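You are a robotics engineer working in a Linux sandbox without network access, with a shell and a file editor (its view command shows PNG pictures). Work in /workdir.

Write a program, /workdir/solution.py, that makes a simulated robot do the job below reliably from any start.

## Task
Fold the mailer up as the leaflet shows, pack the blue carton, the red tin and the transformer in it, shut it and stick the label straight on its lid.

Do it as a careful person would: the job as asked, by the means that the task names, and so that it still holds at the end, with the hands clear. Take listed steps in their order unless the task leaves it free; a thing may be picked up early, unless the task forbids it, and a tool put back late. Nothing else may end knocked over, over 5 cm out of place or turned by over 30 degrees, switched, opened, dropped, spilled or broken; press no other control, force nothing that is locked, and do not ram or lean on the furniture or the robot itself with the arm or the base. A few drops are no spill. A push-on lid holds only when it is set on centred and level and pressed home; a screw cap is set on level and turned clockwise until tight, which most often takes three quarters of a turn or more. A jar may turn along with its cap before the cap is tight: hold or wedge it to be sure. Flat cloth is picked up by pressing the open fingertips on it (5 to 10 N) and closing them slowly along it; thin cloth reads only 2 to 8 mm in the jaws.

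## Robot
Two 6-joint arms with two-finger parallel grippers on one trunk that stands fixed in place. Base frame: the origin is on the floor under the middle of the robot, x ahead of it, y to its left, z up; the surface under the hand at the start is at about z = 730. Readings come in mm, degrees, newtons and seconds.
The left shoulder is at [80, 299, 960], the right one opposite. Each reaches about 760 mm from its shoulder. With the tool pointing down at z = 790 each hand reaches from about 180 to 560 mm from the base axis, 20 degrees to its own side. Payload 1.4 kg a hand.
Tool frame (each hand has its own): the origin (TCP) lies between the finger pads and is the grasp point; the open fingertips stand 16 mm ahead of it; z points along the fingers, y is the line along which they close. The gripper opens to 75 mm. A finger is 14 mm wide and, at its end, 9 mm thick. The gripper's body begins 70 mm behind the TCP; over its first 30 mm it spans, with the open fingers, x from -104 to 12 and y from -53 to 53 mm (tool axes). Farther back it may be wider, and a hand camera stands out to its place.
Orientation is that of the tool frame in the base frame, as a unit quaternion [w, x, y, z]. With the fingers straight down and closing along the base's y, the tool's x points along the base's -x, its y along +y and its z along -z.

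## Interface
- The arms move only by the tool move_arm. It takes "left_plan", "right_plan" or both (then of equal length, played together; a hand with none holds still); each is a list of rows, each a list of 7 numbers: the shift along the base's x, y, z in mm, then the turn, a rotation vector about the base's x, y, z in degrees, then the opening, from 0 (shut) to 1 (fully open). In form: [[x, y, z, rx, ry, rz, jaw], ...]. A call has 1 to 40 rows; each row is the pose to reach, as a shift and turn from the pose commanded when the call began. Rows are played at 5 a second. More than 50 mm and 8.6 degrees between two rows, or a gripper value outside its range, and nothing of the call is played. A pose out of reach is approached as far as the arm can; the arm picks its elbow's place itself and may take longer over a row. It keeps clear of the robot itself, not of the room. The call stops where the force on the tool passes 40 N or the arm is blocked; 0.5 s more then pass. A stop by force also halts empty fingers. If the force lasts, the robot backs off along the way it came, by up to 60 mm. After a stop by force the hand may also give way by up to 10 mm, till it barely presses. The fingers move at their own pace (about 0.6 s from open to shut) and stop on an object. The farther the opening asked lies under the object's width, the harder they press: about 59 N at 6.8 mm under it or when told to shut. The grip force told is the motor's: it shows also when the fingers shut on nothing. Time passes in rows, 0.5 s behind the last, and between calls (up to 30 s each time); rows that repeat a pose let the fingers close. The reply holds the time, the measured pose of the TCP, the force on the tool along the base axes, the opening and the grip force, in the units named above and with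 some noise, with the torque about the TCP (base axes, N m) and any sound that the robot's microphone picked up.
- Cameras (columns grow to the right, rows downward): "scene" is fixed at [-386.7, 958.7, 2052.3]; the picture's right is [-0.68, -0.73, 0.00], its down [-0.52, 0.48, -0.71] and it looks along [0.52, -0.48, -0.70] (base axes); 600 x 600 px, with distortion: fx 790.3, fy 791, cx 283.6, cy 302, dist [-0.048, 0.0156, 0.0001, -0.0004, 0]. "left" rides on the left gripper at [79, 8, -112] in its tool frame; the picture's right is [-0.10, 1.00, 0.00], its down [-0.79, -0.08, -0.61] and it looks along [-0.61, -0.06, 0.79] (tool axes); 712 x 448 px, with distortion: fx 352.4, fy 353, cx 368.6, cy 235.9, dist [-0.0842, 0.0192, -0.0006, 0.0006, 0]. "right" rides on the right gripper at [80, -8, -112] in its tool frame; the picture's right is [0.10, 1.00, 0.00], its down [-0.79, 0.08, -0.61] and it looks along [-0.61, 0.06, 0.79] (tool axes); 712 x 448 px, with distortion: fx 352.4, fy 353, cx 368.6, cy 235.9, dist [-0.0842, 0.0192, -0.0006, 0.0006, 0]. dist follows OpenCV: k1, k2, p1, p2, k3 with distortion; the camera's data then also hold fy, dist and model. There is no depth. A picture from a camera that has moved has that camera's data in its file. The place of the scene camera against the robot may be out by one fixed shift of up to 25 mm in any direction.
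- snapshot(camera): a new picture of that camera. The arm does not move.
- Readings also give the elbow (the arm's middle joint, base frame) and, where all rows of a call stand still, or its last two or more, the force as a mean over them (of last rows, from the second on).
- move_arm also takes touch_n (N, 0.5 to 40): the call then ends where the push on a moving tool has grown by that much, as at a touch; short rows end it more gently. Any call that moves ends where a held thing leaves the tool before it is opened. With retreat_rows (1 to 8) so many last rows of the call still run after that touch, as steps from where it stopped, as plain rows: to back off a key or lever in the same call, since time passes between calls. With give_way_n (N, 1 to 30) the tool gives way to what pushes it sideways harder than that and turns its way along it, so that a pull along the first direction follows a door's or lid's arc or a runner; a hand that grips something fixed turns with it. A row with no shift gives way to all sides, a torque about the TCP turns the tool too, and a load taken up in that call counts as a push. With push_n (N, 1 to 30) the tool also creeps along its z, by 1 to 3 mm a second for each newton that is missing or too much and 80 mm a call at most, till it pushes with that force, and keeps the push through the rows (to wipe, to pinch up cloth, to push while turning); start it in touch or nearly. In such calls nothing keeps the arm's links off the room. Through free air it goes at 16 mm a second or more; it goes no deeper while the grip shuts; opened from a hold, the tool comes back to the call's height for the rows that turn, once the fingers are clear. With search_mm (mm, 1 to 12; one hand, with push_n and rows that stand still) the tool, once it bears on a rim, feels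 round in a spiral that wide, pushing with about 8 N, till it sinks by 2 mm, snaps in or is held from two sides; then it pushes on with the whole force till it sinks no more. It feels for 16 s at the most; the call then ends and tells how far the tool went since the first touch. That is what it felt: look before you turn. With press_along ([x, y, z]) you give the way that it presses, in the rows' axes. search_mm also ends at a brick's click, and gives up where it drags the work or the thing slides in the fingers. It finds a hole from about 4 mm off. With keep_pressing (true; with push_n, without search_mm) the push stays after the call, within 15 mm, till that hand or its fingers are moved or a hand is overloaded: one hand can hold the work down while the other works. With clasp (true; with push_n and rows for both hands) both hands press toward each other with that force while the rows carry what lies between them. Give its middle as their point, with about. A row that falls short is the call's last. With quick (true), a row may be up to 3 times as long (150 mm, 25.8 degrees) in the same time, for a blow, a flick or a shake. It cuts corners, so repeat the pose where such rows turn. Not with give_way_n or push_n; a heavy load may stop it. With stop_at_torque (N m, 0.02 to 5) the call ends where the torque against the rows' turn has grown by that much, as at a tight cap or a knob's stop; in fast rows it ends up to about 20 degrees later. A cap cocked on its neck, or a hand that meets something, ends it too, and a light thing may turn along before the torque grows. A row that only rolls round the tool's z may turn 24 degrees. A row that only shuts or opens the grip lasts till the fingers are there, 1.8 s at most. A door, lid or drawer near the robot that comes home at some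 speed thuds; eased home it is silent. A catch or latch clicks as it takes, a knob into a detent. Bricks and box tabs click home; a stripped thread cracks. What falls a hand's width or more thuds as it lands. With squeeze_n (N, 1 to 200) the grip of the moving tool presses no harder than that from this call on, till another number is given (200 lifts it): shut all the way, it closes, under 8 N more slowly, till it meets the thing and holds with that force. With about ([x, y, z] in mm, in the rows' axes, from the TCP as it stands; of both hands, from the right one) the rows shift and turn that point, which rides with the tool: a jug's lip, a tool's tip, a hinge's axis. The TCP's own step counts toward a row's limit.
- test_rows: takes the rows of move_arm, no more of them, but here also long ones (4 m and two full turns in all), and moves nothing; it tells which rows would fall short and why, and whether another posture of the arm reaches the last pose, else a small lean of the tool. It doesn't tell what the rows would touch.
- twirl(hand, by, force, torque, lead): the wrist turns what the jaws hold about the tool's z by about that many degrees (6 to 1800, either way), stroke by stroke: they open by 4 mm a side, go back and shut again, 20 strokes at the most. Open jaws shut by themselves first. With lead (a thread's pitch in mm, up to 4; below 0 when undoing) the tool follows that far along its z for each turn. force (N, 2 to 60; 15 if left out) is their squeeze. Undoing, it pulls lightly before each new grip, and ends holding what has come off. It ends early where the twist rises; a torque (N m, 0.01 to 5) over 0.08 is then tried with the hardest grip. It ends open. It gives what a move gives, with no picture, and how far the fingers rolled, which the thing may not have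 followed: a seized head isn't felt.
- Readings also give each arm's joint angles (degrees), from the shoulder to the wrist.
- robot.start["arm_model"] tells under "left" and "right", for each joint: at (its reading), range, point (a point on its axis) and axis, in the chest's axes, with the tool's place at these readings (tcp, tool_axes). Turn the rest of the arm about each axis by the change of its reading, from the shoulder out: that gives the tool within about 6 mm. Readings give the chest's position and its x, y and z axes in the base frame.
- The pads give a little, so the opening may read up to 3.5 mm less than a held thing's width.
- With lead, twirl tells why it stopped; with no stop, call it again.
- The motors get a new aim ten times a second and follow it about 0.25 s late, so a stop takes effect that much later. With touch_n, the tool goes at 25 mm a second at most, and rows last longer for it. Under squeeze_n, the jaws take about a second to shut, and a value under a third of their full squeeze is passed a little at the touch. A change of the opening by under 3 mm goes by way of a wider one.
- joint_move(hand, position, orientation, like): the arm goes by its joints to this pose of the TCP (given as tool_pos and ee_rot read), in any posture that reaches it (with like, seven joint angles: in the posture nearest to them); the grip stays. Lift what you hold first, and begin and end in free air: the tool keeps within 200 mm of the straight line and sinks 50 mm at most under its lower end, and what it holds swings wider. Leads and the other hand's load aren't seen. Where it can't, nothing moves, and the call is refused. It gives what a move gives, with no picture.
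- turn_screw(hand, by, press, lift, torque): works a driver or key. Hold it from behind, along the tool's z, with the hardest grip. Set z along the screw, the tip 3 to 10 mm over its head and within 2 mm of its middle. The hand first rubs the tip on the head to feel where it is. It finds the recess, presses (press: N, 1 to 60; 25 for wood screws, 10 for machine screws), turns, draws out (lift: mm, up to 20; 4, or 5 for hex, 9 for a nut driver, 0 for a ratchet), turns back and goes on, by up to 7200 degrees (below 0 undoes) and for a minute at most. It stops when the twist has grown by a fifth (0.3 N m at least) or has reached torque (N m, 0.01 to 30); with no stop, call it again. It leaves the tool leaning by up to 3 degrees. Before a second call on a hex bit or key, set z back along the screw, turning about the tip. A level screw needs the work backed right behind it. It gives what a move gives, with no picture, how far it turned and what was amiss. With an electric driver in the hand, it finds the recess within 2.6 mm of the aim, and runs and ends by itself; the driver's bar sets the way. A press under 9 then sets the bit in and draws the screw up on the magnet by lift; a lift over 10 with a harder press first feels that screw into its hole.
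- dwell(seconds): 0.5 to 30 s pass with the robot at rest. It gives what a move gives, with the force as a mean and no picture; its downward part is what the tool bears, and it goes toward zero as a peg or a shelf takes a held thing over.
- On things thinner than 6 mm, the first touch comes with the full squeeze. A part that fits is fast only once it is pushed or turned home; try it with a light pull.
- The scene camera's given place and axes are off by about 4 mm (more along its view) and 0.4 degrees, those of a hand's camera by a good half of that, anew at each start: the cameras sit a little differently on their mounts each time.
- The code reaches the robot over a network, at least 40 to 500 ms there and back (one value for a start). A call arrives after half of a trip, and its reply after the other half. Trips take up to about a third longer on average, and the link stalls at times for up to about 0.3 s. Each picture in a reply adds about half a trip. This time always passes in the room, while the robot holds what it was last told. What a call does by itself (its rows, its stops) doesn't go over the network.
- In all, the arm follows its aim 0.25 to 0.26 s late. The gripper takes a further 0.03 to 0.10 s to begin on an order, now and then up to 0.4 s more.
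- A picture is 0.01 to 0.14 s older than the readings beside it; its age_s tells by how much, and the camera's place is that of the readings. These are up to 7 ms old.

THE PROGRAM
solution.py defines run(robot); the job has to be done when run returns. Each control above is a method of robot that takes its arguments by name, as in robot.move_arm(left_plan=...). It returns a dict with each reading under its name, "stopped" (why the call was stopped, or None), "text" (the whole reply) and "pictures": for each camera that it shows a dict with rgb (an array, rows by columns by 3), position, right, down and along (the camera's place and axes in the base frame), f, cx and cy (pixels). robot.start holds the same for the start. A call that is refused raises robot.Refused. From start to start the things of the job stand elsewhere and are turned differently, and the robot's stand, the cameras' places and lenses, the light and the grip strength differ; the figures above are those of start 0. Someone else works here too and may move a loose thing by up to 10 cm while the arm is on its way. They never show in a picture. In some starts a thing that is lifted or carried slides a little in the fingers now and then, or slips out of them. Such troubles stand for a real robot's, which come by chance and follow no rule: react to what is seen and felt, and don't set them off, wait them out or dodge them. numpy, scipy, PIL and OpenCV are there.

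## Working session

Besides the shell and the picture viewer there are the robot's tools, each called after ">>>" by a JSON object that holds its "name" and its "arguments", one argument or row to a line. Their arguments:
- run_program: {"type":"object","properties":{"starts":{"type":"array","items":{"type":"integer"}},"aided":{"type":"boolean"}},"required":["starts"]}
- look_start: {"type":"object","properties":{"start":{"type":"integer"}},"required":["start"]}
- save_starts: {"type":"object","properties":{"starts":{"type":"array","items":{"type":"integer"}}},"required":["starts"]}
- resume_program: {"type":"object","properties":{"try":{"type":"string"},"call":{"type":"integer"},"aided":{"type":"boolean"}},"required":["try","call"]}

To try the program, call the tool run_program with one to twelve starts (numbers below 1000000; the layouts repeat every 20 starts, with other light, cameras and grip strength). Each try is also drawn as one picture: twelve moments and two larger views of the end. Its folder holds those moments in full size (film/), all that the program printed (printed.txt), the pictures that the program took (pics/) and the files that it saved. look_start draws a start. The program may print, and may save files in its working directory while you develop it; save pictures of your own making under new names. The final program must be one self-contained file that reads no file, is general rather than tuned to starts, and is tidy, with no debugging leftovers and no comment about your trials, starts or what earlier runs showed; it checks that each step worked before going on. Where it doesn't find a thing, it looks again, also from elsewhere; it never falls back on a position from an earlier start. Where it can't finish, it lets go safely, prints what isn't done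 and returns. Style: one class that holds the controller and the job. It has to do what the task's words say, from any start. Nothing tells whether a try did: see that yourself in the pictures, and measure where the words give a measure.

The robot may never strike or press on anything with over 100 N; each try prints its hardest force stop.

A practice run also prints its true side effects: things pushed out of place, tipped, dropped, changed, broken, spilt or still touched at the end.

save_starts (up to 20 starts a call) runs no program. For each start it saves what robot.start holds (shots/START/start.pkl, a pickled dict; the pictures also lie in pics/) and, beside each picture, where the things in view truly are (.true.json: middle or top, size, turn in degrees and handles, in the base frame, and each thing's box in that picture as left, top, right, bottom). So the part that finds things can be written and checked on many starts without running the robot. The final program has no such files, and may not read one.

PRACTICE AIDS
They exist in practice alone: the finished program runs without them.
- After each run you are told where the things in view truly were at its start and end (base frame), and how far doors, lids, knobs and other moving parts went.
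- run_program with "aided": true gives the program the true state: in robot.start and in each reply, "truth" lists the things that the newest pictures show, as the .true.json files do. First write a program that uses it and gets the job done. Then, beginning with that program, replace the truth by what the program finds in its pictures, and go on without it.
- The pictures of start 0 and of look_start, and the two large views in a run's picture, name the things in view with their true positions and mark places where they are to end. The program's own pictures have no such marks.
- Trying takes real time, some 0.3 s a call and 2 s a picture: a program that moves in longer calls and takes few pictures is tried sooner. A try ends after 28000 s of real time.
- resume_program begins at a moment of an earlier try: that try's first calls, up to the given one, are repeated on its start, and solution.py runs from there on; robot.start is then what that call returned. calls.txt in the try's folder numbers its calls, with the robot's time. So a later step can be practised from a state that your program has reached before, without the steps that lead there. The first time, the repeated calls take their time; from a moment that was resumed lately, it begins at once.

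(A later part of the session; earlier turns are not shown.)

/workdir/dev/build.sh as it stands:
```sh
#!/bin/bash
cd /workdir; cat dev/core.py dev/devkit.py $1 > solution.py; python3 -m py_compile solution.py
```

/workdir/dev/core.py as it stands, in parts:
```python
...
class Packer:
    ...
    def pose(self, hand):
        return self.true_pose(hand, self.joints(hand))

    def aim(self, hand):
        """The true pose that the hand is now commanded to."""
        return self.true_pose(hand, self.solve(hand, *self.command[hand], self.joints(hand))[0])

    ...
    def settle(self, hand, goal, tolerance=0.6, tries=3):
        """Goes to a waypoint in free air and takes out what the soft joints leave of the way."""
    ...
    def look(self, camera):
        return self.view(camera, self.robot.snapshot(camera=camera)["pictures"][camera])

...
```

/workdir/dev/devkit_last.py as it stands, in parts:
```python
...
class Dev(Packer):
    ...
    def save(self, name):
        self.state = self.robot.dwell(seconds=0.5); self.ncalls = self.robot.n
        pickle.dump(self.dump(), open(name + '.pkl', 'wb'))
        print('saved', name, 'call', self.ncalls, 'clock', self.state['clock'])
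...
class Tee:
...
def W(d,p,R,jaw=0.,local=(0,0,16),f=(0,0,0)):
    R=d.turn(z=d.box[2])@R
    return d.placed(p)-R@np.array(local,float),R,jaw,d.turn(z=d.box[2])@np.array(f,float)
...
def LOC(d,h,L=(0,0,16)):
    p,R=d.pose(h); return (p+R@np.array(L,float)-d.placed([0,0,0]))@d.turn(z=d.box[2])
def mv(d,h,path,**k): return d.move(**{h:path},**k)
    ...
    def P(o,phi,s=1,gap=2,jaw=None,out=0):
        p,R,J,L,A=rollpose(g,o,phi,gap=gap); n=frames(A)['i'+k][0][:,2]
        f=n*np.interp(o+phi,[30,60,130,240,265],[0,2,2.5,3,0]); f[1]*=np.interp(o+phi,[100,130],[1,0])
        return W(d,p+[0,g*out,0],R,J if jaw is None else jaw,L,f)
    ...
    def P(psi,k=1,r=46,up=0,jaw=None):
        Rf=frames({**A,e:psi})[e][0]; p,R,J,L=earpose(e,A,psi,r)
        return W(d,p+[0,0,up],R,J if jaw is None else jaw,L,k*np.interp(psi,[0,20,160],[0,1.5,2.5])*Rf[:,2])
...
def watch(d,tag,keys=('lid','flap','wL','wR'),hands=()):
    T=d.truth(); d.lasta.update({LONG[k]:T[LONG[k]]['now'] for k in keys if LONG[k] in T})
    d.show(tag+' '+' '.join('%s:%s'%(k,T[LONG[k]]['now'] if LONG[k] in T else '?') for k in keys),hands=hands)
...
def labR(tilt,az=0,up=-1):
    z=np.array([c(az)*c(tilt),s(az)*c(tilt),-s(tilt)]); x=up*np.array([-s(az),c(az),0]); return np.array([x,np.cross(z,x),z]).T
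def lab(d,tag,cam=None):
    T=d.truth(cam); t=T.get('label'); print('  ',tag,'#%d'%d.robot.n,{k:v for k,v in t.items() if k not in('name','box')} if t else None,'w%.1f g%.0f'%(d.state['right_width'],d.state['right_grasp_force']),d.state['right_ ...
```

```bash
cd /workdir; sed -n 76,500p dev/devkit_last.py
```

```text
def ori(lean,toward,yaw): return Packer.turn(-lean*s(toward),lean*c(toward),0)@Packer.turn(z=yaw)@DOWN
def LOC(d,h,L=(0,0,16)):
    p,R=d.pose(h); return (p+R@np.array(L,float)-d.placed([0,0,0]))@d.turn(z=d.box[2])
def mv(d,h,path,**k): return d.move(**{h:path},**k)
def board(d,h,xy,R,J,L):
    d.settle(h,W(d,[*xy,6],R,J,L)); mv(d,h,[W(d,[*xy,-2.5],R,J,L)],step=2,hold=1)
    return LOC(d,h,L)[2]
from scipy.spatial.transform import Slerp
def mixR(keys,a):
    xs=sorted(keys); return Slerp(xs,Rotation.from_matrix([keys[x] for x in xs]))(np.clip(a,xs[0],xs[-1])).as_matrix()
sys.path.insert(0,'/workdir/dev')
from plan import frames,on,PAN
def ear_lift(d,h,x,top=45):
    fwd=10 if x>0 else -14
    g=SIDE[h]; R=d.turn(x=-2*g)@d.turn(y=-fwd)@DOWN; L=(7*np.sign(fwd),-7.5*g,16)
    P=lambda y,z: W(d,[x,g*y,z],R,0,L)
    mv(d,h,[P(150,70)]); z0=board(d,h,(x,g*150),R,0,L)
    mv(d,h,[P(150,z0-.5),P(137,z0-.5)],step=3,hold=1); d.show('z0=%.1f push %s'%(z0,LOC(d,h,L)))
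    mv(d,h,[P(90+56*c(a)-9,z0+56*s(a)-min(4,a/8)) for a in np.arange(3,top+1,3)]); d.show('ear up')
    mv(d,h,[P(158,56*s(top)-4),P(160,70)]); d.show('released')
    return z0
def pinch(d,ear,A,rho,jaw,u=36,v=36,n=0):
    g=1 if ear[2]=='L' else -1; sx=-1 if ear[1]=='F' else 1
    R,t=frames(A)[ear]; G=R@np.array([sx*(59+u),g*(90+v),1.3+n])+t
    z=-R@np.array([sx*s(rho),g*c(rho),0]); y=-R[:,2]*g
    return W(d,G,np.array([np.cross(y,z),y,z]).T,jaw,(0,0,8))
def lag(d,h):
    return d.aim(h)[0]-d.pose(h)[0]
def track(d,h,fn,angles,chunk=3,cap=18,tag='',gain=1.,**k):
    off=np.zeros(3)
    for i in range(0,len(angles),chunk):
        part=angles[i:i+chunk]
        mv(d,h,[(p+off,R,J) for p,R,J,_ in map(fn,part)],**k); d.show('%s %d'%(tag,part[-1]),hands=[h])
        off=gain*lag(d,h); off*=min(1,cap/np.linalg.norm(off))
def nudge(d,h,v):
    p,R=d.aim(h); mv(d,h,[(p+d.turn(z=d.box[2])@np.array(v,float),R,d.jaw[h])])
def ear_pinch(d,h,e,rho,angles):
    w=e[1]; g=SIDE[h]; sx=-1 if w=='F' else 1
    ear_lift(d,h,80*sx,54)
    A={e:50}; J=36/75; r0=rho(0)
    R=d.turn(z=-d.box[2])@pinch(d,e,A,r0,J)[1]; L=(0,18*g,16)
    x=sx*(95-8*s(r0))
    P=lambda y,z: W(d,[x,g*y,z],R,J,L)
    mv(d,h,[P(156,50)]); d.settle(h,P(154,11),tries=1)
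    mv(d,h,[P(139,11),P(132,14),pinch(d,e,A,r0,J,n=15),pinch(d,e,A,r0,.2,n=5)],step=6); d.show('lifted')
    mv(d,h,[pinch(d,e,A,r0,0)],hold=4,squeeze_n=18); d.show('pinched w%.1f g%.0f'%(d.state[h+'_width'],d.state[h+'_grasp_force']),hands=[h])
    track(d,h,lambda a:pinch(d,e,{w:a,e:50},rho(a),0),angles,tag=w)
    d.state=d.robot.dwell(seconds=2); d.show('dwelt w%.1f g%.0f'%(d.state[h+'_width'],d.state[h+'_grasp_force']),hands=HANDS)
    a=angles[-1]*.5
    mv(d,h,[pinch(d,e,{w:a+8,e:50},rho(a),0),pinch(d,e,{w:a,e:45},rho(a),.3),pinch(d,e,{w:a,e:45},rho(a),.4,u=36+40*s(rho(a)),v=76)],step=10); d.show('away',hands=HANDS)
def press(d,h,force=28,side=(0,0)):
    for _ in range(5):
        miss=np.array([-side[0],-side[1],force])-d.state[h+'_wrist_force']
        if abs(miss[2])<3.5 and np.abs(miss[:2]).max()<2.5: break
        p,R=d.aim(h); mv(d,h,[(p-np.clip(miss/[.8,.8,4],-8,8)*[1,1,1].__mul__(1),R,0)],step=3,hold=1)
        print('  press lag',lag(d,h),d.state[h+'_wrist_force'])
def logk(d,h):
    q=d.joints(h); qc=d.solve(h,*d.command[h],q)[0]; p,r,pts,ax=d.chain(h,q)
    f=np.array(d.state[h+'_wrist_force']); m=np.array(d.state[h+'_moment'])
    tau=np.cross(ax,(p-pts)/1000)@f+ax@m
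    open('k.txt','a').write(' '.join('%.5f'%v for v in np.r_[h=='left',qc-q,tau])+'\n')
_play=Dev.play
def play2(self,rows,**o):
    ok=_play(self,rows,**o)
    if ok:
        for h in rows[0]: logk(self,h)
    return ok
Dev.play=play2
def err(d,h):
    g=d.goal[h]; p,R=d.pose(h)
    return (g.pos+16*g.rot[:,2]-p-16*R[:,2])@d.turn(z=d.box[2]) if g else np.zeros(3)
LONG={v:k for k,v in SHORT.items()}
def ang(d,k): return d.lasta.get(LONG[k],0)
from plan import earpt,rollpose,ROLL
def AA(d): return {v:d.lasta.get(k,0) for k,v in SHORT.items()}
def hold(d,h,xy,R,force=22,z=2.6,over=80):
    L=min(((x,y,16) for x in(-6,7) for y in(-7.5,7.5)),key=lambda p:(R@p)[2])
    P=lambda z,f=0:W(d,[*xy,z],R,0,L,(0,0,-f))
    mv(d,h,[P(over),P(z+20),P(z+12),P(z+5),P(z+2),P(z-1),P(z-2,force*.7)],hold=1); depth=2
    for _ in range(4):
        f=d.state[h+'_wrist_force'][2]; print('  hold',LOC(d,h,L),d.state[h+'_wrist_force'])
        if f>force-4: break
        depth+=(force-f)/5; mv(d,h,[P(z-depth,force*.7)],step=2,hold=1)
from plan import earpose
from plan import rot
def chain_tip(o,t,i): return 93+58.5*c(o)+7*c(o+t)+57.1*c(o+t+i), 58.5*s(o)+7*s(o+t)+57.1*s(o+t+i)
def crease_side(d,h):
    g=SIDE[h]
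    R=d.turn(y=-16)@d.turn(x=-2*g)@DOWN; L=(7,-7.5*g,16)
    S=lambda y,z,f=0:W(d,[-6,g*y,z],R,0,L,(0,-g*f,0))
    mv(d,h,via(d,h,S(0,0)[1])+[S(222,110),S(222,60)]); z0=board(d,h,(-6,222*g),R,0,L)
    def T(o,t,i,f=5,sink=1.5):
        y,z=chain_tip(o,t,i); return S(y,z0+z-sink,f)
    mv(d,h,[S(222,z0-1),S(215,z0-1,5),S(215,z0-1,5),T(1,1,1),T(3,3,2),T(5,5,4),T(8,7,6)],step=10); d.show('first',hands=[h])
    mv(d,h,[S(214,15,3),S(220,4),S(223,2),S(223,z0-2.5)],hold=1); d.show('down')
    mv(d,h,[S(221,z0-1),S(215,z0-1,5),T(1,1,1),T(3,3,2),T(5,5,4),T(7,10,7),T(8,20,10,4,2.5),T(8,33,12,4,3),T(8,48,14,3,3)],step=10,hold=4); d.show('second',hands=[h])
    mv(d,h,[T(5,38,8,1,3),T(0,27,2,0,3),S(222,26)],step=10); d.show('back',hands=[h])
def unhold(d,h):
    g=SIDE[h]; p,R=d.pose(h); mv(d,h,[(p,R,0),(p+[4,0,20],R,0),(p+[4,25*g,90],R,0),(p+[4,110*g,130],R,0)])
def roll(d,h):
    g=SIDE[h]; k='L' if g>0 else 'R'; other=HANDS[g>0]
    def P(o,phi,s=1,gap=2,jaw=None,out=0):
        p,R,J,L,A=rollpose(g,o,phi,gap=gap); n=frames(A)['i'+k][0][:,2]
        f=n*np.interp(o+phi,[30,60,130,240,265],[0,2,2.5,3,0]); f[1]*=np.interp(o+phi,[100,130],[1,0])
        return W(d,p+[0,g*out,0],R,J if jaw is None else jaw,L,f)
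    p,R,J,f=P(-4,40,out=26); mv(d,h,[(p-25*R[:,2],R,J),(p,R,J),P(-4,40,out=10)]); d.show('under',hands=[h])
    for part in (((0,40),(8,40),(18,40),(32,40),(46,40),(60,40)),((75,40),(84,44),(85,55)),((85,72),(85,90)),((85,105),(85,115)),((85,125),(85,135)),((86,150),(88,162),(89,172))):
        mv(d,h,[P(*q) for q in part],step=12); d.show('%s'%(part[-1],),hands=[h])
        if ang(d,'o'+k)<min(part[-1][0],90)-35: raise RuntimeError('lost')
        if part[-1][1]==135: unhold(d,other)
    mv(d,h,[P(90,180,jaw=.15,gap=0),P(90,180,jaw=0,gap=0)],hold=4); d.show('squeezed w%.1f'%d.state[h+'_width'],hands=[h])
    p,R,J,f=P(90,180,jaw=.3,gap=0); mv(d,h,[(p,R,J),(p,R,J),(p-90*R[:,2],R,J)]); d.show('off')
def hold_floor(d,h):
    g=SIDE[h]; R=rot(-2,21*g,-86*g); v=via(d,h,d.turn(z=d.box[2])@R)
    if v: mv(d,h,v)
    hold(d,h,(-41,47*g),R,over=130); d.show('held',hands=[h])
def upright(R):
    a=np.cross(R[:,2],[0,0,-1]); return Packer.about(Packer.unit(a),np.arccos(-R[2,2]))@R
def via(d,h,R,J=0):
    p=d.placed([0,SIDE[h]*245,165]); R0=d.aim(h)[1]
    if np.linalg.norm(d.turn_between(upright(R0),upright(R)))<50: return []
    return [(p,upright(R0),J),(p,upright(R),J)]
def follow(d,h):
    e=err(d,h); d.box=d.box-[e[0],e[1],0]; d.goal[h]=None; print('  box',d.box)
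def zfix(d,h,n=2):
    g=d.goal[h]; off=0
    for _ in range(n):
        e=(g.pos+16*g.rot[:,2]-d.tip(h))[2]
        if abs(e)<.7: break
        off+=1.1*e; mv(d,h,[(g.pos+[0,0,off],g.rot,g.jaw,g.push)],hold=1); d.show('zfix %.1f'%off,hands=[h])
def front_wall(d,top=149):
    h='right'; y=25
    def G(b,f,jaw=0,depth=14,out=0):
        over=max(0,f-122); A={'root':'B','B':b,'F':f}; jaw=max(jaw,(3+over*.45)/75 if over else 0)
        p=on('F',A,(-117.5+depth-out*.7,y-out*.7,0)); n=frames(A)['F'][0][:,2]
        return W(d,p+[over*.1,0,0],d.turn(y=b+f-over-90)@ori(52,270,90),jaw,(0,max(1.3,37.5*jaw),16),np.array([4,0,-6])*min(1,over/8))
    mv(d,h,[G(52,3,1),G(52,3,.6),G(52,3,.25)]); mv(d,h,[G(52,3,0)],hold=3); d.show('pinched w%.1f'%d.state[h+'_width'],hands=[h])
    p,R=d.pose('left'); mv(d,'left',[(p,R,0),(p-30*R[:,2],R,0),(p-100*R[:,2]+[0,40,40],R,0)]); d.show('off',hands=[h])
    for part in (((45,12),(35,28),(25,45),(15,63),(6,80),(0,90),(0,100),(0,112),(0,122)),((0,127),(0,132),(0,138),(0,144),(0,top))):
        mv(d,h,[G(b,f) for b,f in part],hold=1); d.show('%s'%(part[-1],),hands=[h])
        if part[-1][1]==122: follow(d,h)
    zfix(d,h)
    d.state=d.robot.dwell(seconds=8); d.show('held',hands=[h])
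    mv(d,h,[G(0,f) for f in (144,138,130,123)]+[G(0,f,.08) for f in (112,100,90)]+[G(0,86,.2),G(0,85,.2),G(0,85,.2,out=50),G(0,85,.2,out=110)]); d.show('released',hands=[h])
    mv(d,h,[d.park_pose(h)]); d.show('F',snap='scene')
def back_wall(d,top=151):
    h='left'
    def E(B,a,jaw,out=0,ss=42):
        over=max(0,a-122); jaw=max(jaw,(3+over*.45)/75 if over else 0); n=frames({'B':B})['B'][0][:,2]
        p=on('eBL',{'B':B},(59+ss,108+out,1.3-1.3*(over>0)))
        return W(d,p-[over*.1,0,0],d.turn(y=90-a+over)@ori(32,90,90),jaw,(0,-37.5*jaw*(over>0),16),np.array([-4,0,-8])*min(1,over/8))
    q=E(40,80,1,60); mv(d,h,via(d,h,q[1],1)+[(q[0]+[0,0,60],*q[1:]),E(45,72,.8,40),E(45,72,.8,0)],hold=1); d.show('straddle',hands=[h])
    mv(d,h,[E(45,72,.5),E(45,72,.3),E(50,72,.2),E(56,72,.14),E(62,72,.1),E(68,72,.06),E(72,72,0)],hold=3); d.show('pinched w%.1f'%d.state[h+'_width'],hands=[h])
    for part in ((80,90,100,111,122),(127,132,138,144,top)):
        mv(d,h,[E(a,a,0) for a in part],hold=1); d.show('%s'%(part[-1],),hands=[h])
        if part[-1]==122: follow(d,h)
    zfix(d,h)
    d.state=d.robot.dwell(seconds=8); d.show('held',hands=[h])
    mv(d,h,[E(a,a,0) for a in (144,138,130,123,118,110,100,90,85)]+[E(85,85,.2),E(85,85,.4),E(85,85,.4,70)]); d.show('released',hands=[h])
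from plan import key
OFFS=np.array([5.6,-.7,0])
def sync(d,cam='left'):
    T=d.truth(cam); m=T['mailer']; d.box=np.array([*m['centre'][:2],m['yaw']+90.])+OFFS
    d.lasta.update({k:T[k]['now'] for k in SHORT if k in T})
def earE(d,B,a,jaw,out=0,ss=42,edge=False):
    over=max(0,a-122); jaw=max(jaw,(3+over*.45)/75 if over else 0); edge=edge or over>0
    p=on('eBL',{'B':B},(59+ss,108+out,1.3-1.3*edge))
    return W(d,p-[over*.1,0,0],d.turn(y=90-a+over)@ori(32,90,90),jaw,(0,-37.5*jaw*edge,16),np.array([-4,0,-6])*min(1,over/8))
def upright_walls(d):
    h='left'; R=rot(-2,25,-86); p,R0=d.pose(h); E=lambda *a,**k:earE(d,*a,**k)
    PF=lambda a,up=0:W(d,on('F',{'F':a},(-59-46,55,-4.5))+[0,0,up],R,0,(0,3.75,14))
    mv(d,h,[(p,R0,0),(p+[8,0,20],R0,0),(p+[8,20,75],R0,0),PF(55,45),PF(60)]); d.show('before F',hands=[h])
    mv(d,h,[PF(a) for a in (70,80,87,92)],hold=1); d.show('F up',hands=HANDS)
    mv(d,h,[PF(80),PF(70),PF(66,60),W(d,[-50,170,150],R)])
    q=E(70,80,.8,60); mv(d,h,via(d,h,q[1],.8)+[(q[0]+[0,0,60],*q[1:]),E(72,80,.7,40),E(72,80,.7,0)],hold=1); d.show('straddle',hands=[h])
    mv(d,h,[E(66,80,.45,edge=True),E(76,82,.25,edge=True),E(86,86,.12,edge=True),E(88,88,0),E(89,89,0)],hold=3); d.show('pinched w%.1f'%d.state[h+'_width'],hands=HANDS)
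def walls(d):
    h='right'; y=25; E=lambda *a,**k:earE(d,*a,**k)
    def G(b,f,jaw=0,depth=14,out=0,mid=False):
        over=max(0,f-122); A={'root':'B','B':b,'F':f}; jaw=max(jaw,(3+over*.45)/75 if over else 0)
        p=on('F',A,(-117.5+depth-out*.7,y-out*.7,0))
        return W(d,p+[over*.1,0,0],d.turn(y=b+f-over-90)@ori(52,270,90),jaw,(0,1.3 if mid else max(1.3,37.5*jaw),16),15*np.array([.45,0,-.9])*min(1,over/20))
    mv(d,h,[G(52,3,1),G(52,3,.6),G(52,3,.25)]); mv(d,h,[G(52,3,0)],hold=3); d.show('pinched w%.1f'%d.state[h+'_width'],hands=[h])
    p,R=d.pose('left'); mv(d,'left',[(p,R,0),(p-30*R[:,2],R,0),(p-100*R[:,2]+[0,40,40],R,0)]); d.show('off',hands=[h])
    mv(d,h,[G(b,f) for b,f in ((45,12),(35,28),(25,45),(15,63),(6,80),(0,90),(0,100),(0,112),(0,122))],hold=1); d.show('122',hands=[h]); follow(d,h)
    mv(d,h,[G(0,f) for f in (127,132,138,144,149)],hold=1); d.show('top',hands=[h])
    d.state=d.robot.dwell(seconds=8); d.show('held',hands=[h])
    mv(d,h,[G(0,f,.22) for f in (144,138,130,123,115,107,99)]+[G(0,88,.22,mid=True)]); mv(d,h,[G(0,88,.1,mid=True),G(0,88,0)],hold=2); d.show('repinched w%.1f'%d.state[h+'_width'],hands=[h])
    h='left'
    q=E(40,80,1,60); mv(d,h,via(d,h,q[1],1)+[(q[0]+[0,0,60],*q[1:]),E(45,72,.8,40),E(45,72,.8,0)],hold=1); d.show('straddle',hands=[h])
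    mv(d,h,[E(40,72,.6,edge=True),E(50,72,.45,edge=True),E(60,72,.3,edge=True),E(70,74,.2,edge=True),E(80,80,.12,edge=True),E(82,82,0)],hold=3); d.show('pinched w%.1f'%d.state[h+'_width'],hands=HANDS)
    mv(d,'right',[G(0,88,.1,mid=True),G(0,88,.22,mid=True),G(0,88,.22,out=50,mid=True),G(0,88,.22,out=110,mid=True)]); d.show('F free',hands=HANDS)
    mv(d,'right',[d.park_pose('right')])
    mv(d,h,[E(a,a,0) for a in (90,100,111,122)],hold=1); d.show('122',hands=[h]); follow(d,h)
    mv(d,h,[E(a,a,0) for a in (127,132,138,143)],hold=1); d.show('top',hands=[h])
    d.state=d.robot.dwell(seconds=8); d.show('held',hands=[h])
    mv(d,h,[E(a,a,.22,edge=True) for a in (138,130,123,114,105,96)]+[E(85,85,.3),E(80,80,.4),E(80,80,.4,70)]); d.show('released',hands=[h])
def resync(d,hands=HANDS):
    for h in hands:
        p,R=d.command[h]; x,y,z,w=Rotation.from_matrix(R).as_quat()
        try: d.state=d.robot.joint_move(hand=h,position=[float(v) for v in p],orientation=[float(w),float(x),float(y),float(z)],like=d.state[h+'_joint angles'])
        except d.robot.Refused as e: print('refused',e)
def rot2(pitch,lean): return Packer.turn(x=-lean)@Packer.turn(y=pitch)@DOWN
def closeP(d,g,phi,lam,u,gap=1,jaw=None,o=89,x0=-12,pitch=21,f=2.5):
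    k='L' if g>0 else 'R'; t=min(95,phi-35); A={'o'+k:o,'t'+k:t,'i'+k:phi-t}
    R=rot2(-pitch,g*lam); tip=on('i'+k,A,(x0,g*(158.5+u),-4.2)); tip[2]=max(tip[2],62.4-u*c(180-phi)+4.2*s(180-phi)) if phi>155 else tip[2]
    dy=94.3+gap-g*tip[1]
    w=max(0,(dy/c(lam) if lam>0 else dy*c(lam)-(59.8-tip[2])*s(lam))-3.75); w=min(w,75)
    n=frames(A)['i'+k][0][:,2]*f; n[1]=0
    return W(d,tip,R,w/75 if jaw is None else jaw,(0,-g*(w/2+3.75),12),n)
def rollP(d,g,o,phi,gap=2,jaw=None,out=0):
    k='L' if g>0 else 'R'
    p,R,J,L,A=rollpose(g,o,phi,x0=-10,gap=gap,pitch=20,lean=26); n=frames(A)['i'+k][0][:,2]; a=o+phi
    R=rot2(-np.interp(a,[70,170],[14,19]),g*np.interp(a,[60,130],[26,30]))
    f=n*np.interp(a,[30,60,130,240,265],[0,2,2.5,3,0]); f[1]*=np.interp(a,[100,130],[1,0])
    return W(d,p+[0,g*out,0],R,J if jaw is None else jaw,L,f)
def shift(d,x=352):
    h='right'; unhold(d,'left'); R=d.turn(y=-2)@ori(52,270,90)
    G=lambda f,jaw,out=0:W(d,on('F',{'F':f},(-103.5-out*.7,25-out*.7,1.3)),R,jaw)
    mv(d,h,[G(88,.45,110),G(86,.45,50),G(86,.45),G(88,.3),G(88,.15),G(88,0)],hold=3); d.show('F pinched w%.1f'%d.state[h+'_width'],hands=[h])
    d.box=np.array([max(x,d.box[0]),d.box[1],0]); mv(d,h,[G(90,0)],step=8,hold=2); d.show('shifted',hands=[h])
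    mv(d,h,[G(90,.1),G(90,.22),G(90,.22,50),G(90,.22,110)]); d.show('free')
def roll1(d,h):
    g=SIDE[h]; k='L' if g>0 else 'R'; P=lambda *a,**kw:rollP(d,g,*a,**kw)
    p,R,J,f=P(-6,40,out=20); mv(d,h,[(p+[0,0,15],R,J),(p,R,J),P(-6,40,out=10)]); d.show('under',hands=[h])
    for part in (((0,40),(8,40),(18,40),(32,40),(46,40),(60,40)),((75,40),(84,44),(85,55))):
        mv(d,h,[P(*q) for q in part],step=12); d.show('%s'%(part[-1],),hands=[h])
        if ang(d,'o'+k)<min(part[-1][0],90)-35: raise RuntimeError('lost')
def roll15(d,h):
    mv(d,h,[rollP(d,SIDE[h],*q) for q in ((85,72),(85,90))],step=12); d.show('90',hands=[h])
def fold_ear(d,h,e,top=150):
    A={'F':ang(d,'F'),'B':ang(d,'B')}; g=SIDE[h]
    def P(psi,k=1,r=46,up=0,jaw=None):
        Rf=frames({**A,e:psi})[e][0]; p,R,J,L=earpose(e,A,psi,r)
        return W(d,p+[0,0,up],R,J if jaw is None else jaw,L,k*np.interp(psi,[0,20,160],[0,1.5,2.5])*Rf[:,2])
    p,R,J,f=P(-14 if e[1]=='F' else -8,0); sx=1 if e[1]=='B' else -1; mv(d,h,via(d,h,R,J)+[(p+[sx*25,70*g,100],R,J),(p+[sx*28,40*g,45],R,J),(p+[sx*12,8*g,8],R,J),(p,R,J)])
    mv(d,h,[P(a) for a in (0,10,20,32,45,60,75,90,102,114,126,138,top)],hold=18); d.show(e,hands=[h])
    u=-10*(g>0); mv(d,h,[P(140,.5,up=u*.2,jaw=0),P(125,.3,up=u*.7,jaw=0),P(110,.1,up=u,jaw=0),P(95,0,up=u,jaw=0),P(78,0,up=u,jaw=0),P(78,0,up=u,jaw=0)]); p,R=d.aim(h); mv(d,h,[(p+[-8,25*g,10],R,0),(p+[-10,45*g,60],R,0)]); d.show('rel')
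def pinch_B(d):
    upright_walls(d)
def roll2(d,h):
    g=SIDE[h]; P=lambda *a,**k:closeP(d,g,*a,**k)
    def S(t):
        d.show('%s w%.1f g%.0f'%(t,d.state[h+'_width'],d.state[h+'_grasp_force']),hands=[h]); T=d.truth(); k='left' if g>0 else 'right'
        o,t,i=(ang(d,n+k[0].upper()) for n in 'oti')
        print('     o%.1f t%.1f i%.1f tab y%.1f z%.1f tip %s'%(o,t,i,93+58.5*c(o)+7*c(o+t)+59.8*c(o+t+i),1.3+58.5*s(o)+7*s(o+t)+59.8*s(o+t+i),LOC(d,h)))
    mv(d,h,[P(*q) for q in ((102,27,42),(112,22,43),(124,12,45),(135,3,47),(146,-5,49),(156,-10,50))],step=12); S(156)
    p,R,J,f=P(181,-9,48,gap=0,f=0)
    mv(d,h,[P(164,-10,50),P(171,-10,49),P(177,-10,48,gap=-1),(p,R,J-.03),(p,R,0)],hold=4,squeeze_n=45); S('squeezed')
    mv(d,h,[(p,R,0)],hold=4,squeeze_n=8); S('light')
    for z,f in((2,5),(4,9),(6,12)):
        mv(d,h,[(p-[0,0,z],R,0,R[:,2]*f)],hold=2); S('drag %d'%z)
        if 'click' in d.state['text']: break
    p,R=d.pose(h)
    mv(d,h,[(p,R,0),(p,R,.35)],hold=2,squeeze_n=200); S('open')
    R=rot2(-21,0); Q=lambda z,J=0,f=0:W(d,[-18,88.5*g,z],R,J,(7,0,16),(0,0,-f))
    mv(d,h,[Q(25,.7),Q(76,.7),Q(76,.35),Q(76,0),Q(70),Q(65),Q(62),Q(60,0,8)],hold=2); S('press')
    for z,f in((58,14),(56,20)): mv(d,h,[Q(z,0,f)],hold=2); S('press')
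    mv(d,h,[Q(66),Q(100),W(d,[-10,150*g,140],R)]); d.look(h); S('off')
BOX=dict(F=86.4,B=88.3)
def watch(d,tag,keys=('lid','flap','wL','wR'),hands=()):
    T=d.truth(); d.lasta.update({LONG[k]:T[LONG[k]]['now'] for k in keys if LONG[k] in T})
    d.show(tag+' '+' '.join('%s:%s'%(k,T[LONG[k]]['now'] if LONG[k] in T else '?') for k in keys),hands=hands)
def firm(d,hands,n=2,tol=1.5):
    off={h:np.zeros(3) for h in hands}; G={h:d.goal[h] for h in hands}
    for _ in range(n):
        e={h:G[h].pos+16*G[h].rot[:,2]-d.tip(h) for h in hands}
        if max(np.linalg.norm(v) for v in e.values())<tol: break
        for h in hands: off[h]=off[h]+e[h]
        d.move(**{h:[(G[h].pos+off[h],*G[h][1:])] for h in hands},hold=1)
def pack(d):
    h='left'; import json; T={t['name']:t for t in json.load(open('/workdir/shots/9/pics/000_scene.true.json'))['things']}
    for name,spot,p,off,slide in(('blue carton',(22,32),35,8,0),('red tin',(24,-34),39,0,0),('transformer',(-26,-30),21,0,4)):
        t=T[name]; cen=np.array(t['centre'])+[*OFFS[:2],0]; yaw=(t['yaw']+25)%90-25 if name!='red tin' else 10
        R=d.turn(z=yaw)@rot(-p,0,0); P=lambda z,J:(cen+d.turn(z=yaw)@[-off,0,0]+[0,0,z]-R@[0,0,13.],R,J)
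        mv(d,h,[W(d,[-20,230,130],rot(-p,0,0),1),P(90,1),P(30,1),P(0,1)],hold=1); mv(d,h,[P(0,0)],hold=4,squeeze_n=25); w=d.state[h+'_width']; d.show('%s w%.1f'%(name,w),hands=[h])
        Q=lambda x,y,z,J=0:W(d,[x-off,y,z],rot(-p,0,0),J,(0,0,13)); x,y=spot
        mv(d,h,[P(40,0),P(100,0),Q(-20,230,125),Q(min(x,-5)-10,y,115),Q(x-slide-4*(x>0),y,85),Q(x-slide,y,45),Q(x-slide,y,25),Q(x-slide,y,16),Q(x,y,14)],hold=1); d.show('down',hands=[h])
        J=(w+5.5)/75; mv(d,h,[Q(*spot,14,J),Q(*spot,14,J),Q(x-4,y,30,J),Q(x-15,y*.8,90,J),Q(-20,100,125,J)],squeeze_n=200); d.show('up')
    mv(d,h,[W(d,[-20,230,130],rot(-p,0,0),1)]); T=d.truth(h); print([(k,T[k]['centre'],T[k]['tilt']) for k in ('blue carton','red tin','transformer') if k in T])
def raise_lid(d,top=60):
    LEAN={1:45,-1:50}; both=lambda fn,**k:d.move(left=fn(1),right=fn(-1),**k)
    def P(g,th,w,f=0,out=0,gap=36,pitch=None):
        k='wL' if g>0 else 'wR'; A={**BOX,'lid':th,k:w}; R=d.turn(y=-(th*.6 if pitch is None else pitch))@ori(LEAN[g],90*g,-90*g)
        push=frames(A)[k][0][:,2]*f+frames(A)['lid'][0][:,2]*2.5*min(1,th/20)*(f>0)
        return W(d,on(k,A,(117.5+84,g*(82+33),0))+[0,g*out,out*.3],R,gap/75,(-6,-g*gap/2,16),push)
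    both(lambda g:[P(g,0,35,out=45),P(g,0,35,out=8)],hold=1); watch(d,'beside',hands=HANDS)
    both(lambda g:[P(g,0,w,f) for w,f in((45,1),(60,2),(75,3),(90,4),(98,4))],step=12,hold=1); watch(d,'in',hands=HANDS)
    for part in ((8,16,24,32),(41,50,top)):
        both(lambda g:[P(g,th,98,4) for th in part],step=12,hold=1); watch(d,'lid %d'%part[-1],hands=HANDS)
    both(lambda g:[P(g,top,90,0,10,40),P(g,top,90,0,30,40,30),P(g,top,90,0,80,40,15)]); d.state=d.robot.dwell(seconds=2); watch(d,'free')
def fold_wings(d):
    LEAN={1:47,-1:50}
    def G(g,w,jaw=0,out=0):
        k='wL' if g>0 else 'wR'; R=d.turn(z=g*w)@ori(LEAN[g],90*g,-90*g)
        return W(d,on(k,{**BOX,k:w},(117.5+70,g*(82+36),1.3))-out*R[:,2],R,jaw)
    both=lambda fn,**k:d.move(left=fn(1),right=fn(-1),**k)
    for h in HANDS:
        q=G(SIDE[h],0,.6,70); mv(d,h,via(d,h,q[1],.6)+[q])
    both(lambda g:[G(g,0,.6)],hold=1)
    both(lambda g:[G(g,0,.3),G(g,0,0)],hold=3); watch(d,'pinched %.1f %.1f'%(d.state['left_width'],d.state['right_width']),hands=HANDS)
    both(lambda g:[G(g,w) for w in (15,30,45,60,72,84)],hold=8); watch(d,'84',hands=HANDS)
    both(lambda g:[G(g,70),G(g,55),G(g,48,.15),G(g,46,.3),G(g,46,.3,50)]); watch(d,'released')
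    def P(g,w,f=0,out=0,gap=42):
        k='wL' if g>0 else 'wR'; A={**BOX,k:w}; R=ori(LEAN[g],90*g,-90*g)
        return W(d,on(k,A,(117.5+68,g*(82+33),0))+[0,g*out,0],R,gap/75,(-6,-g*gap/2,16),(0,-g*f,0))
    both(lambda g:[P(g,35,out=45),P(g,35,out=8)],hold=1); watch(d,'beside',hands=HANDS)
    both(lambda g:[P(g,w,f) for w,f in((45,1),(60,2),(75,3),(90,4),(105,4))],step=12,hold=1); watch(d,'in',hands=HANDS)
    both(lambda g:[P(g,w,f,gap=j) for w,f,j in((118,4,36),(130,3,29),(141,2.5,23),(152,2,17))],step=12,hold=1); watch(d,'sq',hands=HANDS)
    d.state=d.robot.dwell(seconds=2); watch(d,'held %.1f %.1f'%(d.state['left_width'],d.state['right_width'])); d.look('left')
    def O(g,gap,out=0):
        R=ori(LEAN[g],90*g,-90*g); return W(d,on('lid',BOX,(117.5+68,g*56,-gap/12))+[0,g*out,out*.4],R,gap/75,(-6,g*gap/2,16))
    both(lambda g:[O(g,30),O(g,50),O(g,70),O(g,70),O(g,70),O(g,70,40),O(g,70,100)],step=20); watch(d,'free')
def flap_angle(d,h,L):
    p=LOC(d,h,L); hinge=on('lid',BOX,(117.5,0,1.3)); D=np.hypot(p[0]-hinge[0],p[2]-hinge[2])
    return np.degrees(np.arccos(np.clip((D*D-114.5**2-36**2)/(2*114.5*36),-1,1)))-2
def crease_flap(d,f0=0,lean=54):
    h='right'
    def G(th,f,a,jaw=0,r=38,edge=0,out=0,push=0):
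        A={**BOX,'lid':th,'flap':f}; p=on('flap',A,(232+r,-35,1.3-1.3*edge))
        R=d.turn(y=-a)@ori(lean,270,90)
        return W(d,p-out*R[:,2],R,jaw,(0,-37.5*jaw*edge,12+4*edge),np.array([.15,0,-1])*push)
    q=G(0,f0,f0,.6,out=70); mv(d,h,via(d,h,q[1],.6)+[q,G(0,f0,f0,.6)],hold=1)
    mv(d,h,[G(0,f0,f0,.3),G(0,f0,f0,0)],hold=3); watch(d,'pinched w%.1f'%d.state[h+'_width'],hands=[h])
    mv(d,h,[G(0,f,f) for f in (15,30,45,60,74) if f>f0],hold=1); watch(d,'74',hands=[h])
    mv(d,h,[G(0,76,74,j,r=37,edge=1,push=k) for j,k in ((.1,3),(.3,5),(.5,5),(.8,5))],hold=1); watch(d,'opened',hands=[h])
    P=lambda f,a,k:G(0,f,a,.8,r=37,edge=1,push=k); L=(0,-30,16)
    mv(d,h,[P(f,a,k) for f,a,k in ((87,68,5.5),(99,62,6),(112,56,6))],hold=1); k=6
    for _ in range(4):
        z=LOC(d,h,L)[2]; watch(d,'z %.0f k %.1f'%(z,k),hands=[h])
        if z<164: break
        k+=min(2,(z-160)*.25); mv(d,h,[P(112,56,k)],hold=1)
    d.state=d.robot.dwell(seconds=4); watch(d,'held',hands=[h])
    mv(d,h,[P(f,56,k) for f,k in((100,4),(80,1),(58,0))]+[G(0,50,52,.8,r=35,edge=.5,out=70)]); watch(d,'released',hands=[h])
SHUT=dict(BOX,B=91.3)
def ridge(d,th,f,gap=None,p=None,push=(0,0),r=29,y=-25,lean=66,up=0):
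    A={**SHUT,'lid':th-1.3,'flap':f}; a=on('flap',A,(232+r,y,0)); b=on('lid',A,(232-r,y,0))
    p=max(-30,th-(180-f)/2) if p is None else p; gap=np.linalg.norm(a-b) if gap is None else gap
    return W(d,a+[0,0,up],d.turn(z=-5-d.box[2])@d.turn(y=-p)@ori(lean,270,90),gap/75,(7,gap/2,16),(push[0],0,push[1]))
def tuck(d):
    h='right'; C=lambda *a,**k:ridge(d,*a,**k); S=lambda t:watch(d,'%s w%.1f g%.0f'%(t,d.state[h+'_width'],d.state[h+'_grasp_force']),hands=[h])
    q=C(-2,50,64,up=10,r=32); mv(d,h,[(q[0]+[0,-80,30],*q[1:]),q,C(-2,56,64,r=32)],hold=1); S('above')
    mv(d,h,[C(th,f,64,push=(1,-k),r=32) for th,f,k in((-3,68,1),(-3,80,3),(-2,92,4),(0,104,5))],step=10,hold=1); S('104')
    B=lambda th,k=3:(k*s(th-30),-k*c(th-30))
    mv(d,h,[C(1,107,50,push=(0,-5),r=31),C(2,112,40,push=(-.5,-4),r=30),C(3,118,push=B(3))],hold=2); S('gripped')
    for part in ((12,21,30,38,46,54,60),(66,73)):
        mv(d,h,[C(th,118,push=B(th)) for th in part],step=10,hold=1); S(part[-1])
    def D(th,p,gap,f):
        A={**SHUT,'lid':th-1.3}; return W(d,on('lid',A,(232-29,-25,0)),d.turn(z=-5-d.box[2])@d.turn(y=-p)@ori(66,270,90),gap/75,(7,-gap/2,16),frames(A)['lid'][0][:,2]*f)
    mv(d,h,[D(74,34,34,3),D(74,24,42,3),D(75,14,52,3),D(76,4,60,3)],hold=1); S('let go')
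    mv(d,h,[D(81,0,62,5),D(86,0,62,7),D(92,0,62,9)],step=8,hold=1); S('shut')
    d.state=d.robot.dwell(seconds=4); S('shut')
    mv(d,h,[D(88,0,62,0),D(70,0,62,0)],hold=1); p,R=d.aim(h); mv(d,h,[(p+[0,0,50],R,1)],hold=8); S('off'); d.look(h)
def labR(tilt,az=0,up=-1):
    z=np.array([c(az)*c(tilt),s(az)*c(tilt),-s(tilt)]); x=up*np.array([-s(az),c(az),0]); return np.array([x,np.cross(z,x),z]).T
def lab(d,tag,cam=None):
    T=d.truth(cam); t=T.get('label'); print('  ',tag,'#%d'%d.robot.n,{k:v for k,v in t.items() if k not in('name','box')} if t else None,'w%.1f g%.0f'%(d.state['right_width'],d.state['right_grasp_force']),d.state['right_wrist_force'])
```

```bash
cd /workdir; for f in e15 e20 e21 e22 e23 e24; do echo "# $f"; cat dev/$f.py; done; ls runs/086_start9 runs/086_start9/pics; cat runs/086_start9/log.txt
```

```text
# e15
def main(robot):
    d = Dev(robot,'/workdir/runs/012_start9/cal.pkl')
    h='right'
    hold(d,'left',(95,70),ori(40,70,-95)); d.look('left'); d.show('held',hands=['left'])
    y=25; R=d.turn(y=-4)@ori(28,270,90); L=(7,37.5,16); H=7
    P=lambda x,z,f=0,fz=0:W(d,[x,y,z],R,1,L,(f,0,fz))
    mv(d,h,[P(-110,100),P(-121,40)]); z0=board(d,h,(-121,y),R,1,L); d.show('z0 %.1f'%z0,hands=[h])
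    K={25:R,60:ori(42,235,80)}
    A=lambda b:{'root':'B','B':b,'F':b/4}
    def Q(b,k=1,sink=0):
        return W(d,on('F',A(b),(-117.5+sink,y,0))+[1,0,z0-2],mixR(K,b),1,L,(k*np.interp(b,[20,45,65],[H,5,2]),0,0))
    mv(d,h,[P(-121,z0-1),P(-116,z0-1,H),P(-116,z0-1,H)]+[Q(b) for b in (2,5,10,16)],step=10); d.show('first',hands=[h])
    mv(d,h,[Q(8),P(-119,4),P(-123,2),P(-123,z0-2.5)],hold=1); d.show('down',hands=[h])
    mv(d,h,[P(-121,z0-1),P(-116,z0-1,H),Q(2)],step=10)
    for part in ((5,10,16,24),(32,40,48),(56,64),(70,76,82)):
        mv(d,h,[Q(b,1,max(0,b-62)) for b in part]); d.show('b %d'%part[-1],hands=HANDS)
        if ang(d,'B')<part[-1]/3: d.look('scene'); return
    d.state=d.robot.dwell(seconds=5); d.show('held',hands=HANDS); d.look('scene');d.look(h)
    mv(d,h,[Q(b,.3,20) for b in (70,60,50)]); d.show('back',hands=HANDS)
    d.look(h); d.look('scene')
# e20
def main(robot):
    d = Dev(robot,'/workdir/runs/038_start9/s57.pkl')
    walls(d); resync(d); sync(d); print(d.box,AA(d))
    hold_floor(d,'left')
    for e in ('eBR','eFR'): fold_ear(d,'right',e,155)
    shift(d); resync(d); print(d.box); sync(d,'right'); print(d.box,AA(d)); hold_floor(d,'left')
    crease_side(d,'right'); roll1(d,'right'); pinch_B(d); roll15(d,'right'); roll2(d,'right')
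    E=lambda *a,**k:earE(d,*a,**k)
    mv(d,'left',[E(88,88,.15),E(87,87,.3),E(87,87,.4),E(87,87,.4,70)]); d.show('released'); resync(d); sync(d,'right'); print(d.box,AA(d))
    if ang(d,'oR')<85 or ang(d,'tR')<73: return
    hold_floor(d,'right')
    for e in ('eBL','eFL'): fold_ear(d,'left',e,155)
    crease_side(d,'left'); roll1(d,'left'); roll15(d,'left'); unhold(d,'right'); roll2(d,'left')
    mv(d,'left',[d.park_pose('left')]); mv(d,'right',[d.park_pose('right')]); resync(d); d.look('scene'); d.save('box')
# e21
def main(robot):
    d = Dev(robot,'/workdir/runs/057_start9/s114.pkl'); g=d.goal; sync(d); d.goal=g; print(d.box,AA(d))
    roll1(d,'left'); upright_walls(d); d.look('scene'); roll2(d,'left'); d.look('left'); d.look('scene')
# e22
def main(robot):
    d = Dev(robot,'/workdir/runs/075_start9/s127.pkl'); h='right'; sync(d,'right'); print(d.box,AA(d))
    if ang(d,'tR')<80: return
    E=lambda *a,**k:earE(d,*a,**k)
    mv(d,'left',[E(88,88,.15),E(87,87,.3),E(87,87,.4),E(87,87,.4,70)]); d.show('released'); resync(d); sync(d,'right'); print(d.box,AA(d))
    hold_floor(d,'right')
    for e in ('eBL','eFL'): fold_ear(d,'left',e,155)
    crease_side(d,'left'); roll1(d,'left'); roll15(d,'left'); unhold(d,'right'); roll2(d,'left')
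    mv(d,'left',[d.park_pose('left')]); mv(d,'right',[d.park_pose('right')]); resync(d); d.look('scene'); d.save('box')
# e23
def main(robot):
    d = Dev(robot,'/workdir/runs/076_start9/box.pkl'); sync(d,'scene')
    pack(d); resync(d); sync(d,'left'); print(d.box)
    crease_flap(d); sync(d,'left'); fold_wings(d); d.look('scene'); d.look('left'); d.save('wings')
# e24
def main(robot):
    d = Dev(robot,'/workdir/runs/082_start9/flap.pkl'); sync(d,'left'); print(d.box)
    crease_flap(d,40); sync(d,'left'); d.save('flap'); tuck(d); d.look('scene'); d.look('left'); d.save('shut')
runs/086_start9:
calls.txt
film
film.png
k.txt
log.txt
over.pkl
pics
pinched.pkl
printed.txt
s245.pkl
solution.py

runs/086_start9/pics:
288_left.json
288_left.png
291_right.json
291_right.png
293_right.json
293_right.png
298_right.json
298_right.png
300_right.json
300_right.png
303_right.json
303_right.png
305_right.json
305_right.png
306_scene.json
306_scene.png
308_right.json
308_right.png
309_scene.json
309_scene.png
310_left.json
310_left.png
[348.6  48.3   6. ]
   before #240 {'centre': [492.0, -210.0, 816.0], 'size': [70.0, 90.0, 0.0], 'yaw': -90.0, 'tilt': 0, 'foot_top_z': [815.0, 817.0]} w30.3 g0 [-0.3, 0.7, 0.4]
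   straddle #245 {'centre': [492.0, -210.0, 816.0], 'size': [70.0, 90.0, 0.0], 'yaw': -90.0, 'tilt': 0, 'foot_top_z': [815.0, 817.0]} w30.3 g0 [0.6, 0.2, -1.6]
 #245 M(343,49,742) y6 t0  r err[4.9 1.1 3.7] F[ 0.6  0.2 -1.6]
   pinched #247 {'centre': [494.0, -210.0, 823.0], 'size': [70.0, 90.0, 0.0], 'yaw': -90.0, 'tilt': 1, 'foot_top_z': [816.0, 831.0]} w0.0 g55 [1.6, 0.9, 3.1]
saved pinched call 248 clock 551.5
   up25 #250 {'centre': [482.0, -212.0, 832.0], 'size': [70.0, 90.0, 0.0], 'yaw': -90.0, 'tilt': 20, 'foot_top_z': [816.0, 848.0]} w0.0 g55 [1.8, 0.7, -1.7]
   up80 #252 {'centre': [453.0, -211.0, 877.0], 'size': [70.0, 90.0, 0.0], 'yaw': -90.0, 'tilt': 37, 'foot_top_z': [850.0, 903.0]} w0.0 g55 [1.4, 1.5, -0.9]
   over #255 {'centre': [330.0, 27.0, 866.0], 'size': [70.0, 90.0, 0.0], 'yaw': -84.0, 'tilt': 46, 'foot_top_z': [834.0, 898.0]} w0.0 g55 [-0.5, -3.1, 0.2]
saved over call 258 clock 561.1
real 53 s
```

```bash
cd /workdir; cp dev/devkit.py dev/devkit_old.py; cp dev/devkit_last.py dev/devkit.py; cat > dev/e26.py <<'E'
def lay_path(d,alpha=40,L=79,far=47,y=-18,top=61.5):
    out=[]
    u=(np.arange(50)+.5)/50
    for th0 in (alpha+6,36,26,16,8,0):
        th=np.radians(th0+(alpha-th0)*u**2); out.append((far-L*np.cos(th).mean(),top+L*np.sin(th).mean()))
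    for l in (50,32):
        th=np.radians(alpha*u**2); out.append((far-(L-l)-l*np.cos(th).mean(),top+l*np.sin(th).mean()))
    return out
def main(robot):
    d = Dev(robot,'/workdir/runs/086_start9/over.pkl'); h='right'; print(d.box)
    R=labR(40); P=lambda x,z,J=0:W(d,[x,-18,z],R,J)
    path=lay_path(d); print(np.array(path))
    x,z=path[0]; d.settle(h,P(x,z+6)); lab(d,'above',h)
    off=d.aim(h)[0]-d.pose(h)[0]; print(off)
    Q=lambda x,z,J=0:(P(x,z,J)[0]+off,*P(x,z,J)[1:])
    for part in (path[:2],path[2:5],path[5:]):
        mv(d,h,[Q(*p) for p in part],step=5,hold=1); lab(d,'at %s'%LOC(d,h),h)
    d.look('left'); d.save('laid')
    x,z=path[-1]
    mv(d,h,[Q(x,z+2,.1),Q(x,z+5,.2)],hold=2); lab(d,'open %s'%LOC(d,h),h)
    mv(d,h,[Q(x-8,z+5,.2),Q(x-18,z+5,.2),Q(x-30,z+6,.2)],step=5,hold=1); lab(d,'back %s'%LOC(d,h),h)
    mv(d,h,[Q(x-45,z+40,.2),Q(x-45,z+70,.6)],hold=1); lab(d,'away',h); d.look('left'); watch(d,'end')
E
dev/build.sh dev/e26.py
```

```text
(no output)
```

>>> {"name": "resume_program", "arguments": {
  "try": "086_start9",
  "call": 258,
  "aided": true
}}

```text
start 9: the program ran to its end; ended at 577 s after 16 calls; force stops 0; side effects: none; picture: runs/087_start9/film.png
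truly, at the start (base frame, mm): mailer middle [324.0, 65.0, 742.0], turned -90.0 degrees; blue carton middle [545.0, 303.0, 752.0], turned 91.0 degrees; mailer inside top [328.0, 65.0, 744.0], turned -90.0 degrees; red tin middle [370.0, 329.0, 751.0], turned -144.0 degrees; transformer middle [545.0, 369.0, 752.0], turned 177.0 degrees; label middle [492.0, -210.0, 816.0], turned -90.0 degrees; mailer right front ear middle [237.0, -51.0, 742.0], turned to -0.0 degrees (shut 90.0, open 0.0); mailer right outer wall middle [324.0, -58.0, 742.0], turned to 0.0 degrees (shut 90.0, open 0.0); mailer right wall top middle [324.0, -90.0, 742.0], turned to -0.0 degrees (shut 90.0, open 0.0); mailer right inner wall middle [324.0, -122.0, 742.0], turned to -0.0 degrees (shut 90.0, open 0.0); mailer left inner wall middle [324.0, 252.0, 742.0], turned to -0.0 degrees (shut 90.0, open 0.0); mailer front wall middle [236.0, 65.0, 742.0], turned to 0.0 degrees (shut 90.0, open 0.0); mailer left wall top middle [324.0, 220.0, 742.0], turned to -0.0 degrees (shut 90.0, open 0.0); mailer right back ear middle [411.0, -51.0, 742.0], turned to 0.0 degrees (shut 90.0, open 0.0); mailer left outer wall middle [324.0, 187.0, 742.0], turned to 0.0 degrees (shut 90.0, open 0.0); packing board middle [394.0, 65.0, 735.0], turned -90.0 degrees
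truly, at the end (base frame, mm): mailer middle [342.0, 49.0, 742.0], turned -83.0 degrees; label middle [350.0, 32.0, 801.0], turned -84.0 degrees; mailer tuck flap middle [286.0, 42.0, 772.0], turned to 89.0 degrees (shut 90.0, open 0.0); mailer front wall middle [281.0, 42.0, 771.0], turned to 84.1 degrees (shut 90.0, open 0.0); mailer lid middle [343.0, 49.0, 799.0], turned to 90.3 degrees (shut 90.0, open 0.0); mailer right front ear middle [317.0, -45.0, 773.0], turned to 89.5 degrees (shut 90.0, open 0.0); mailer right wall top middle [353.0, -41.0, 801.0], turned to 87.3 degrees (shut 90.0, open 0.0); mailer right lid wing middle [351.0, -33.0, 777.0], turned to 88.9 degrees (shut 90.0, open 0.0); mailer right inner wall middle [352.0, -37.0, 772.0], turned to 91.9 degrees (shut 90.0, open 0.0); mailer right outer wall middle [353.0, -44.0, 772.0], turned to 89.5 degrees (shut 90.0, open 0.0); mailer left front ear middle [296.0, 134.0, 773.0], turned to 89.5 degrees (shut 90.0, open 0.0); mailer left wall top middle [332.0, 138.0, 801.0], turned to 79.9 degrees (shut 90.0, open 0.0); mailer back wall middle [400.0, 55.0, 772.0], turned to 91.3 degrees (shut 90.0, open 0.0); mailer left inner wall middle [332.0, 134.0, 773.0], turned to 99.3 degrees (shut 90.0, open 0.0); mailer left outer wall middle [332.0, 141.0, 772.0], turned to 89.6 degrees (shut 90.0, open 0.0); packing board middle [394.0, 65.0, 735.0], turned -90.0 degrees
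truly, parts that move: mailer right front ear turns from 90 (shut) to 0 (open) degrees: -0 at the start, -0 to 89.5 on the way, 89.5 at the end; mailer right outer wall turns from 90 (shut) to 0 (open) degrees: 0 at the start, 0 to 89.5 on the way, 89.5 at the end; mailer right wall top turns from 90 (shut) to 0 (open) degrees: -0 at the start, -0 to 87.4 on the way, 87.3 at the end; mailer right inner wall turns from 90 (shut) to 0 (open) degrees: -0 at the start, -0 to 91.9 on the way, 91.9 at the end; mailer left inner wall turns from 90 (shut) to 0 (open) degrees: -0 at the start, -0 to 99.3 on the way, 99.3 at the end; mailer front wall turns from 90 (shut) to 0 (open) degrees: 0 at the start, 0 to 84.1 on the way, 84.1 at the end; mailer left wall top turns from 90 (shut) to 0 (open) degrees: -0 at the start, -0 to 79.9 on the way, 79.9 at the end; mailer right back ear turns from 90 (shut) to 0 (open) degrees: 0 at the start, 0 to 0 on the way, 0 at the end
```

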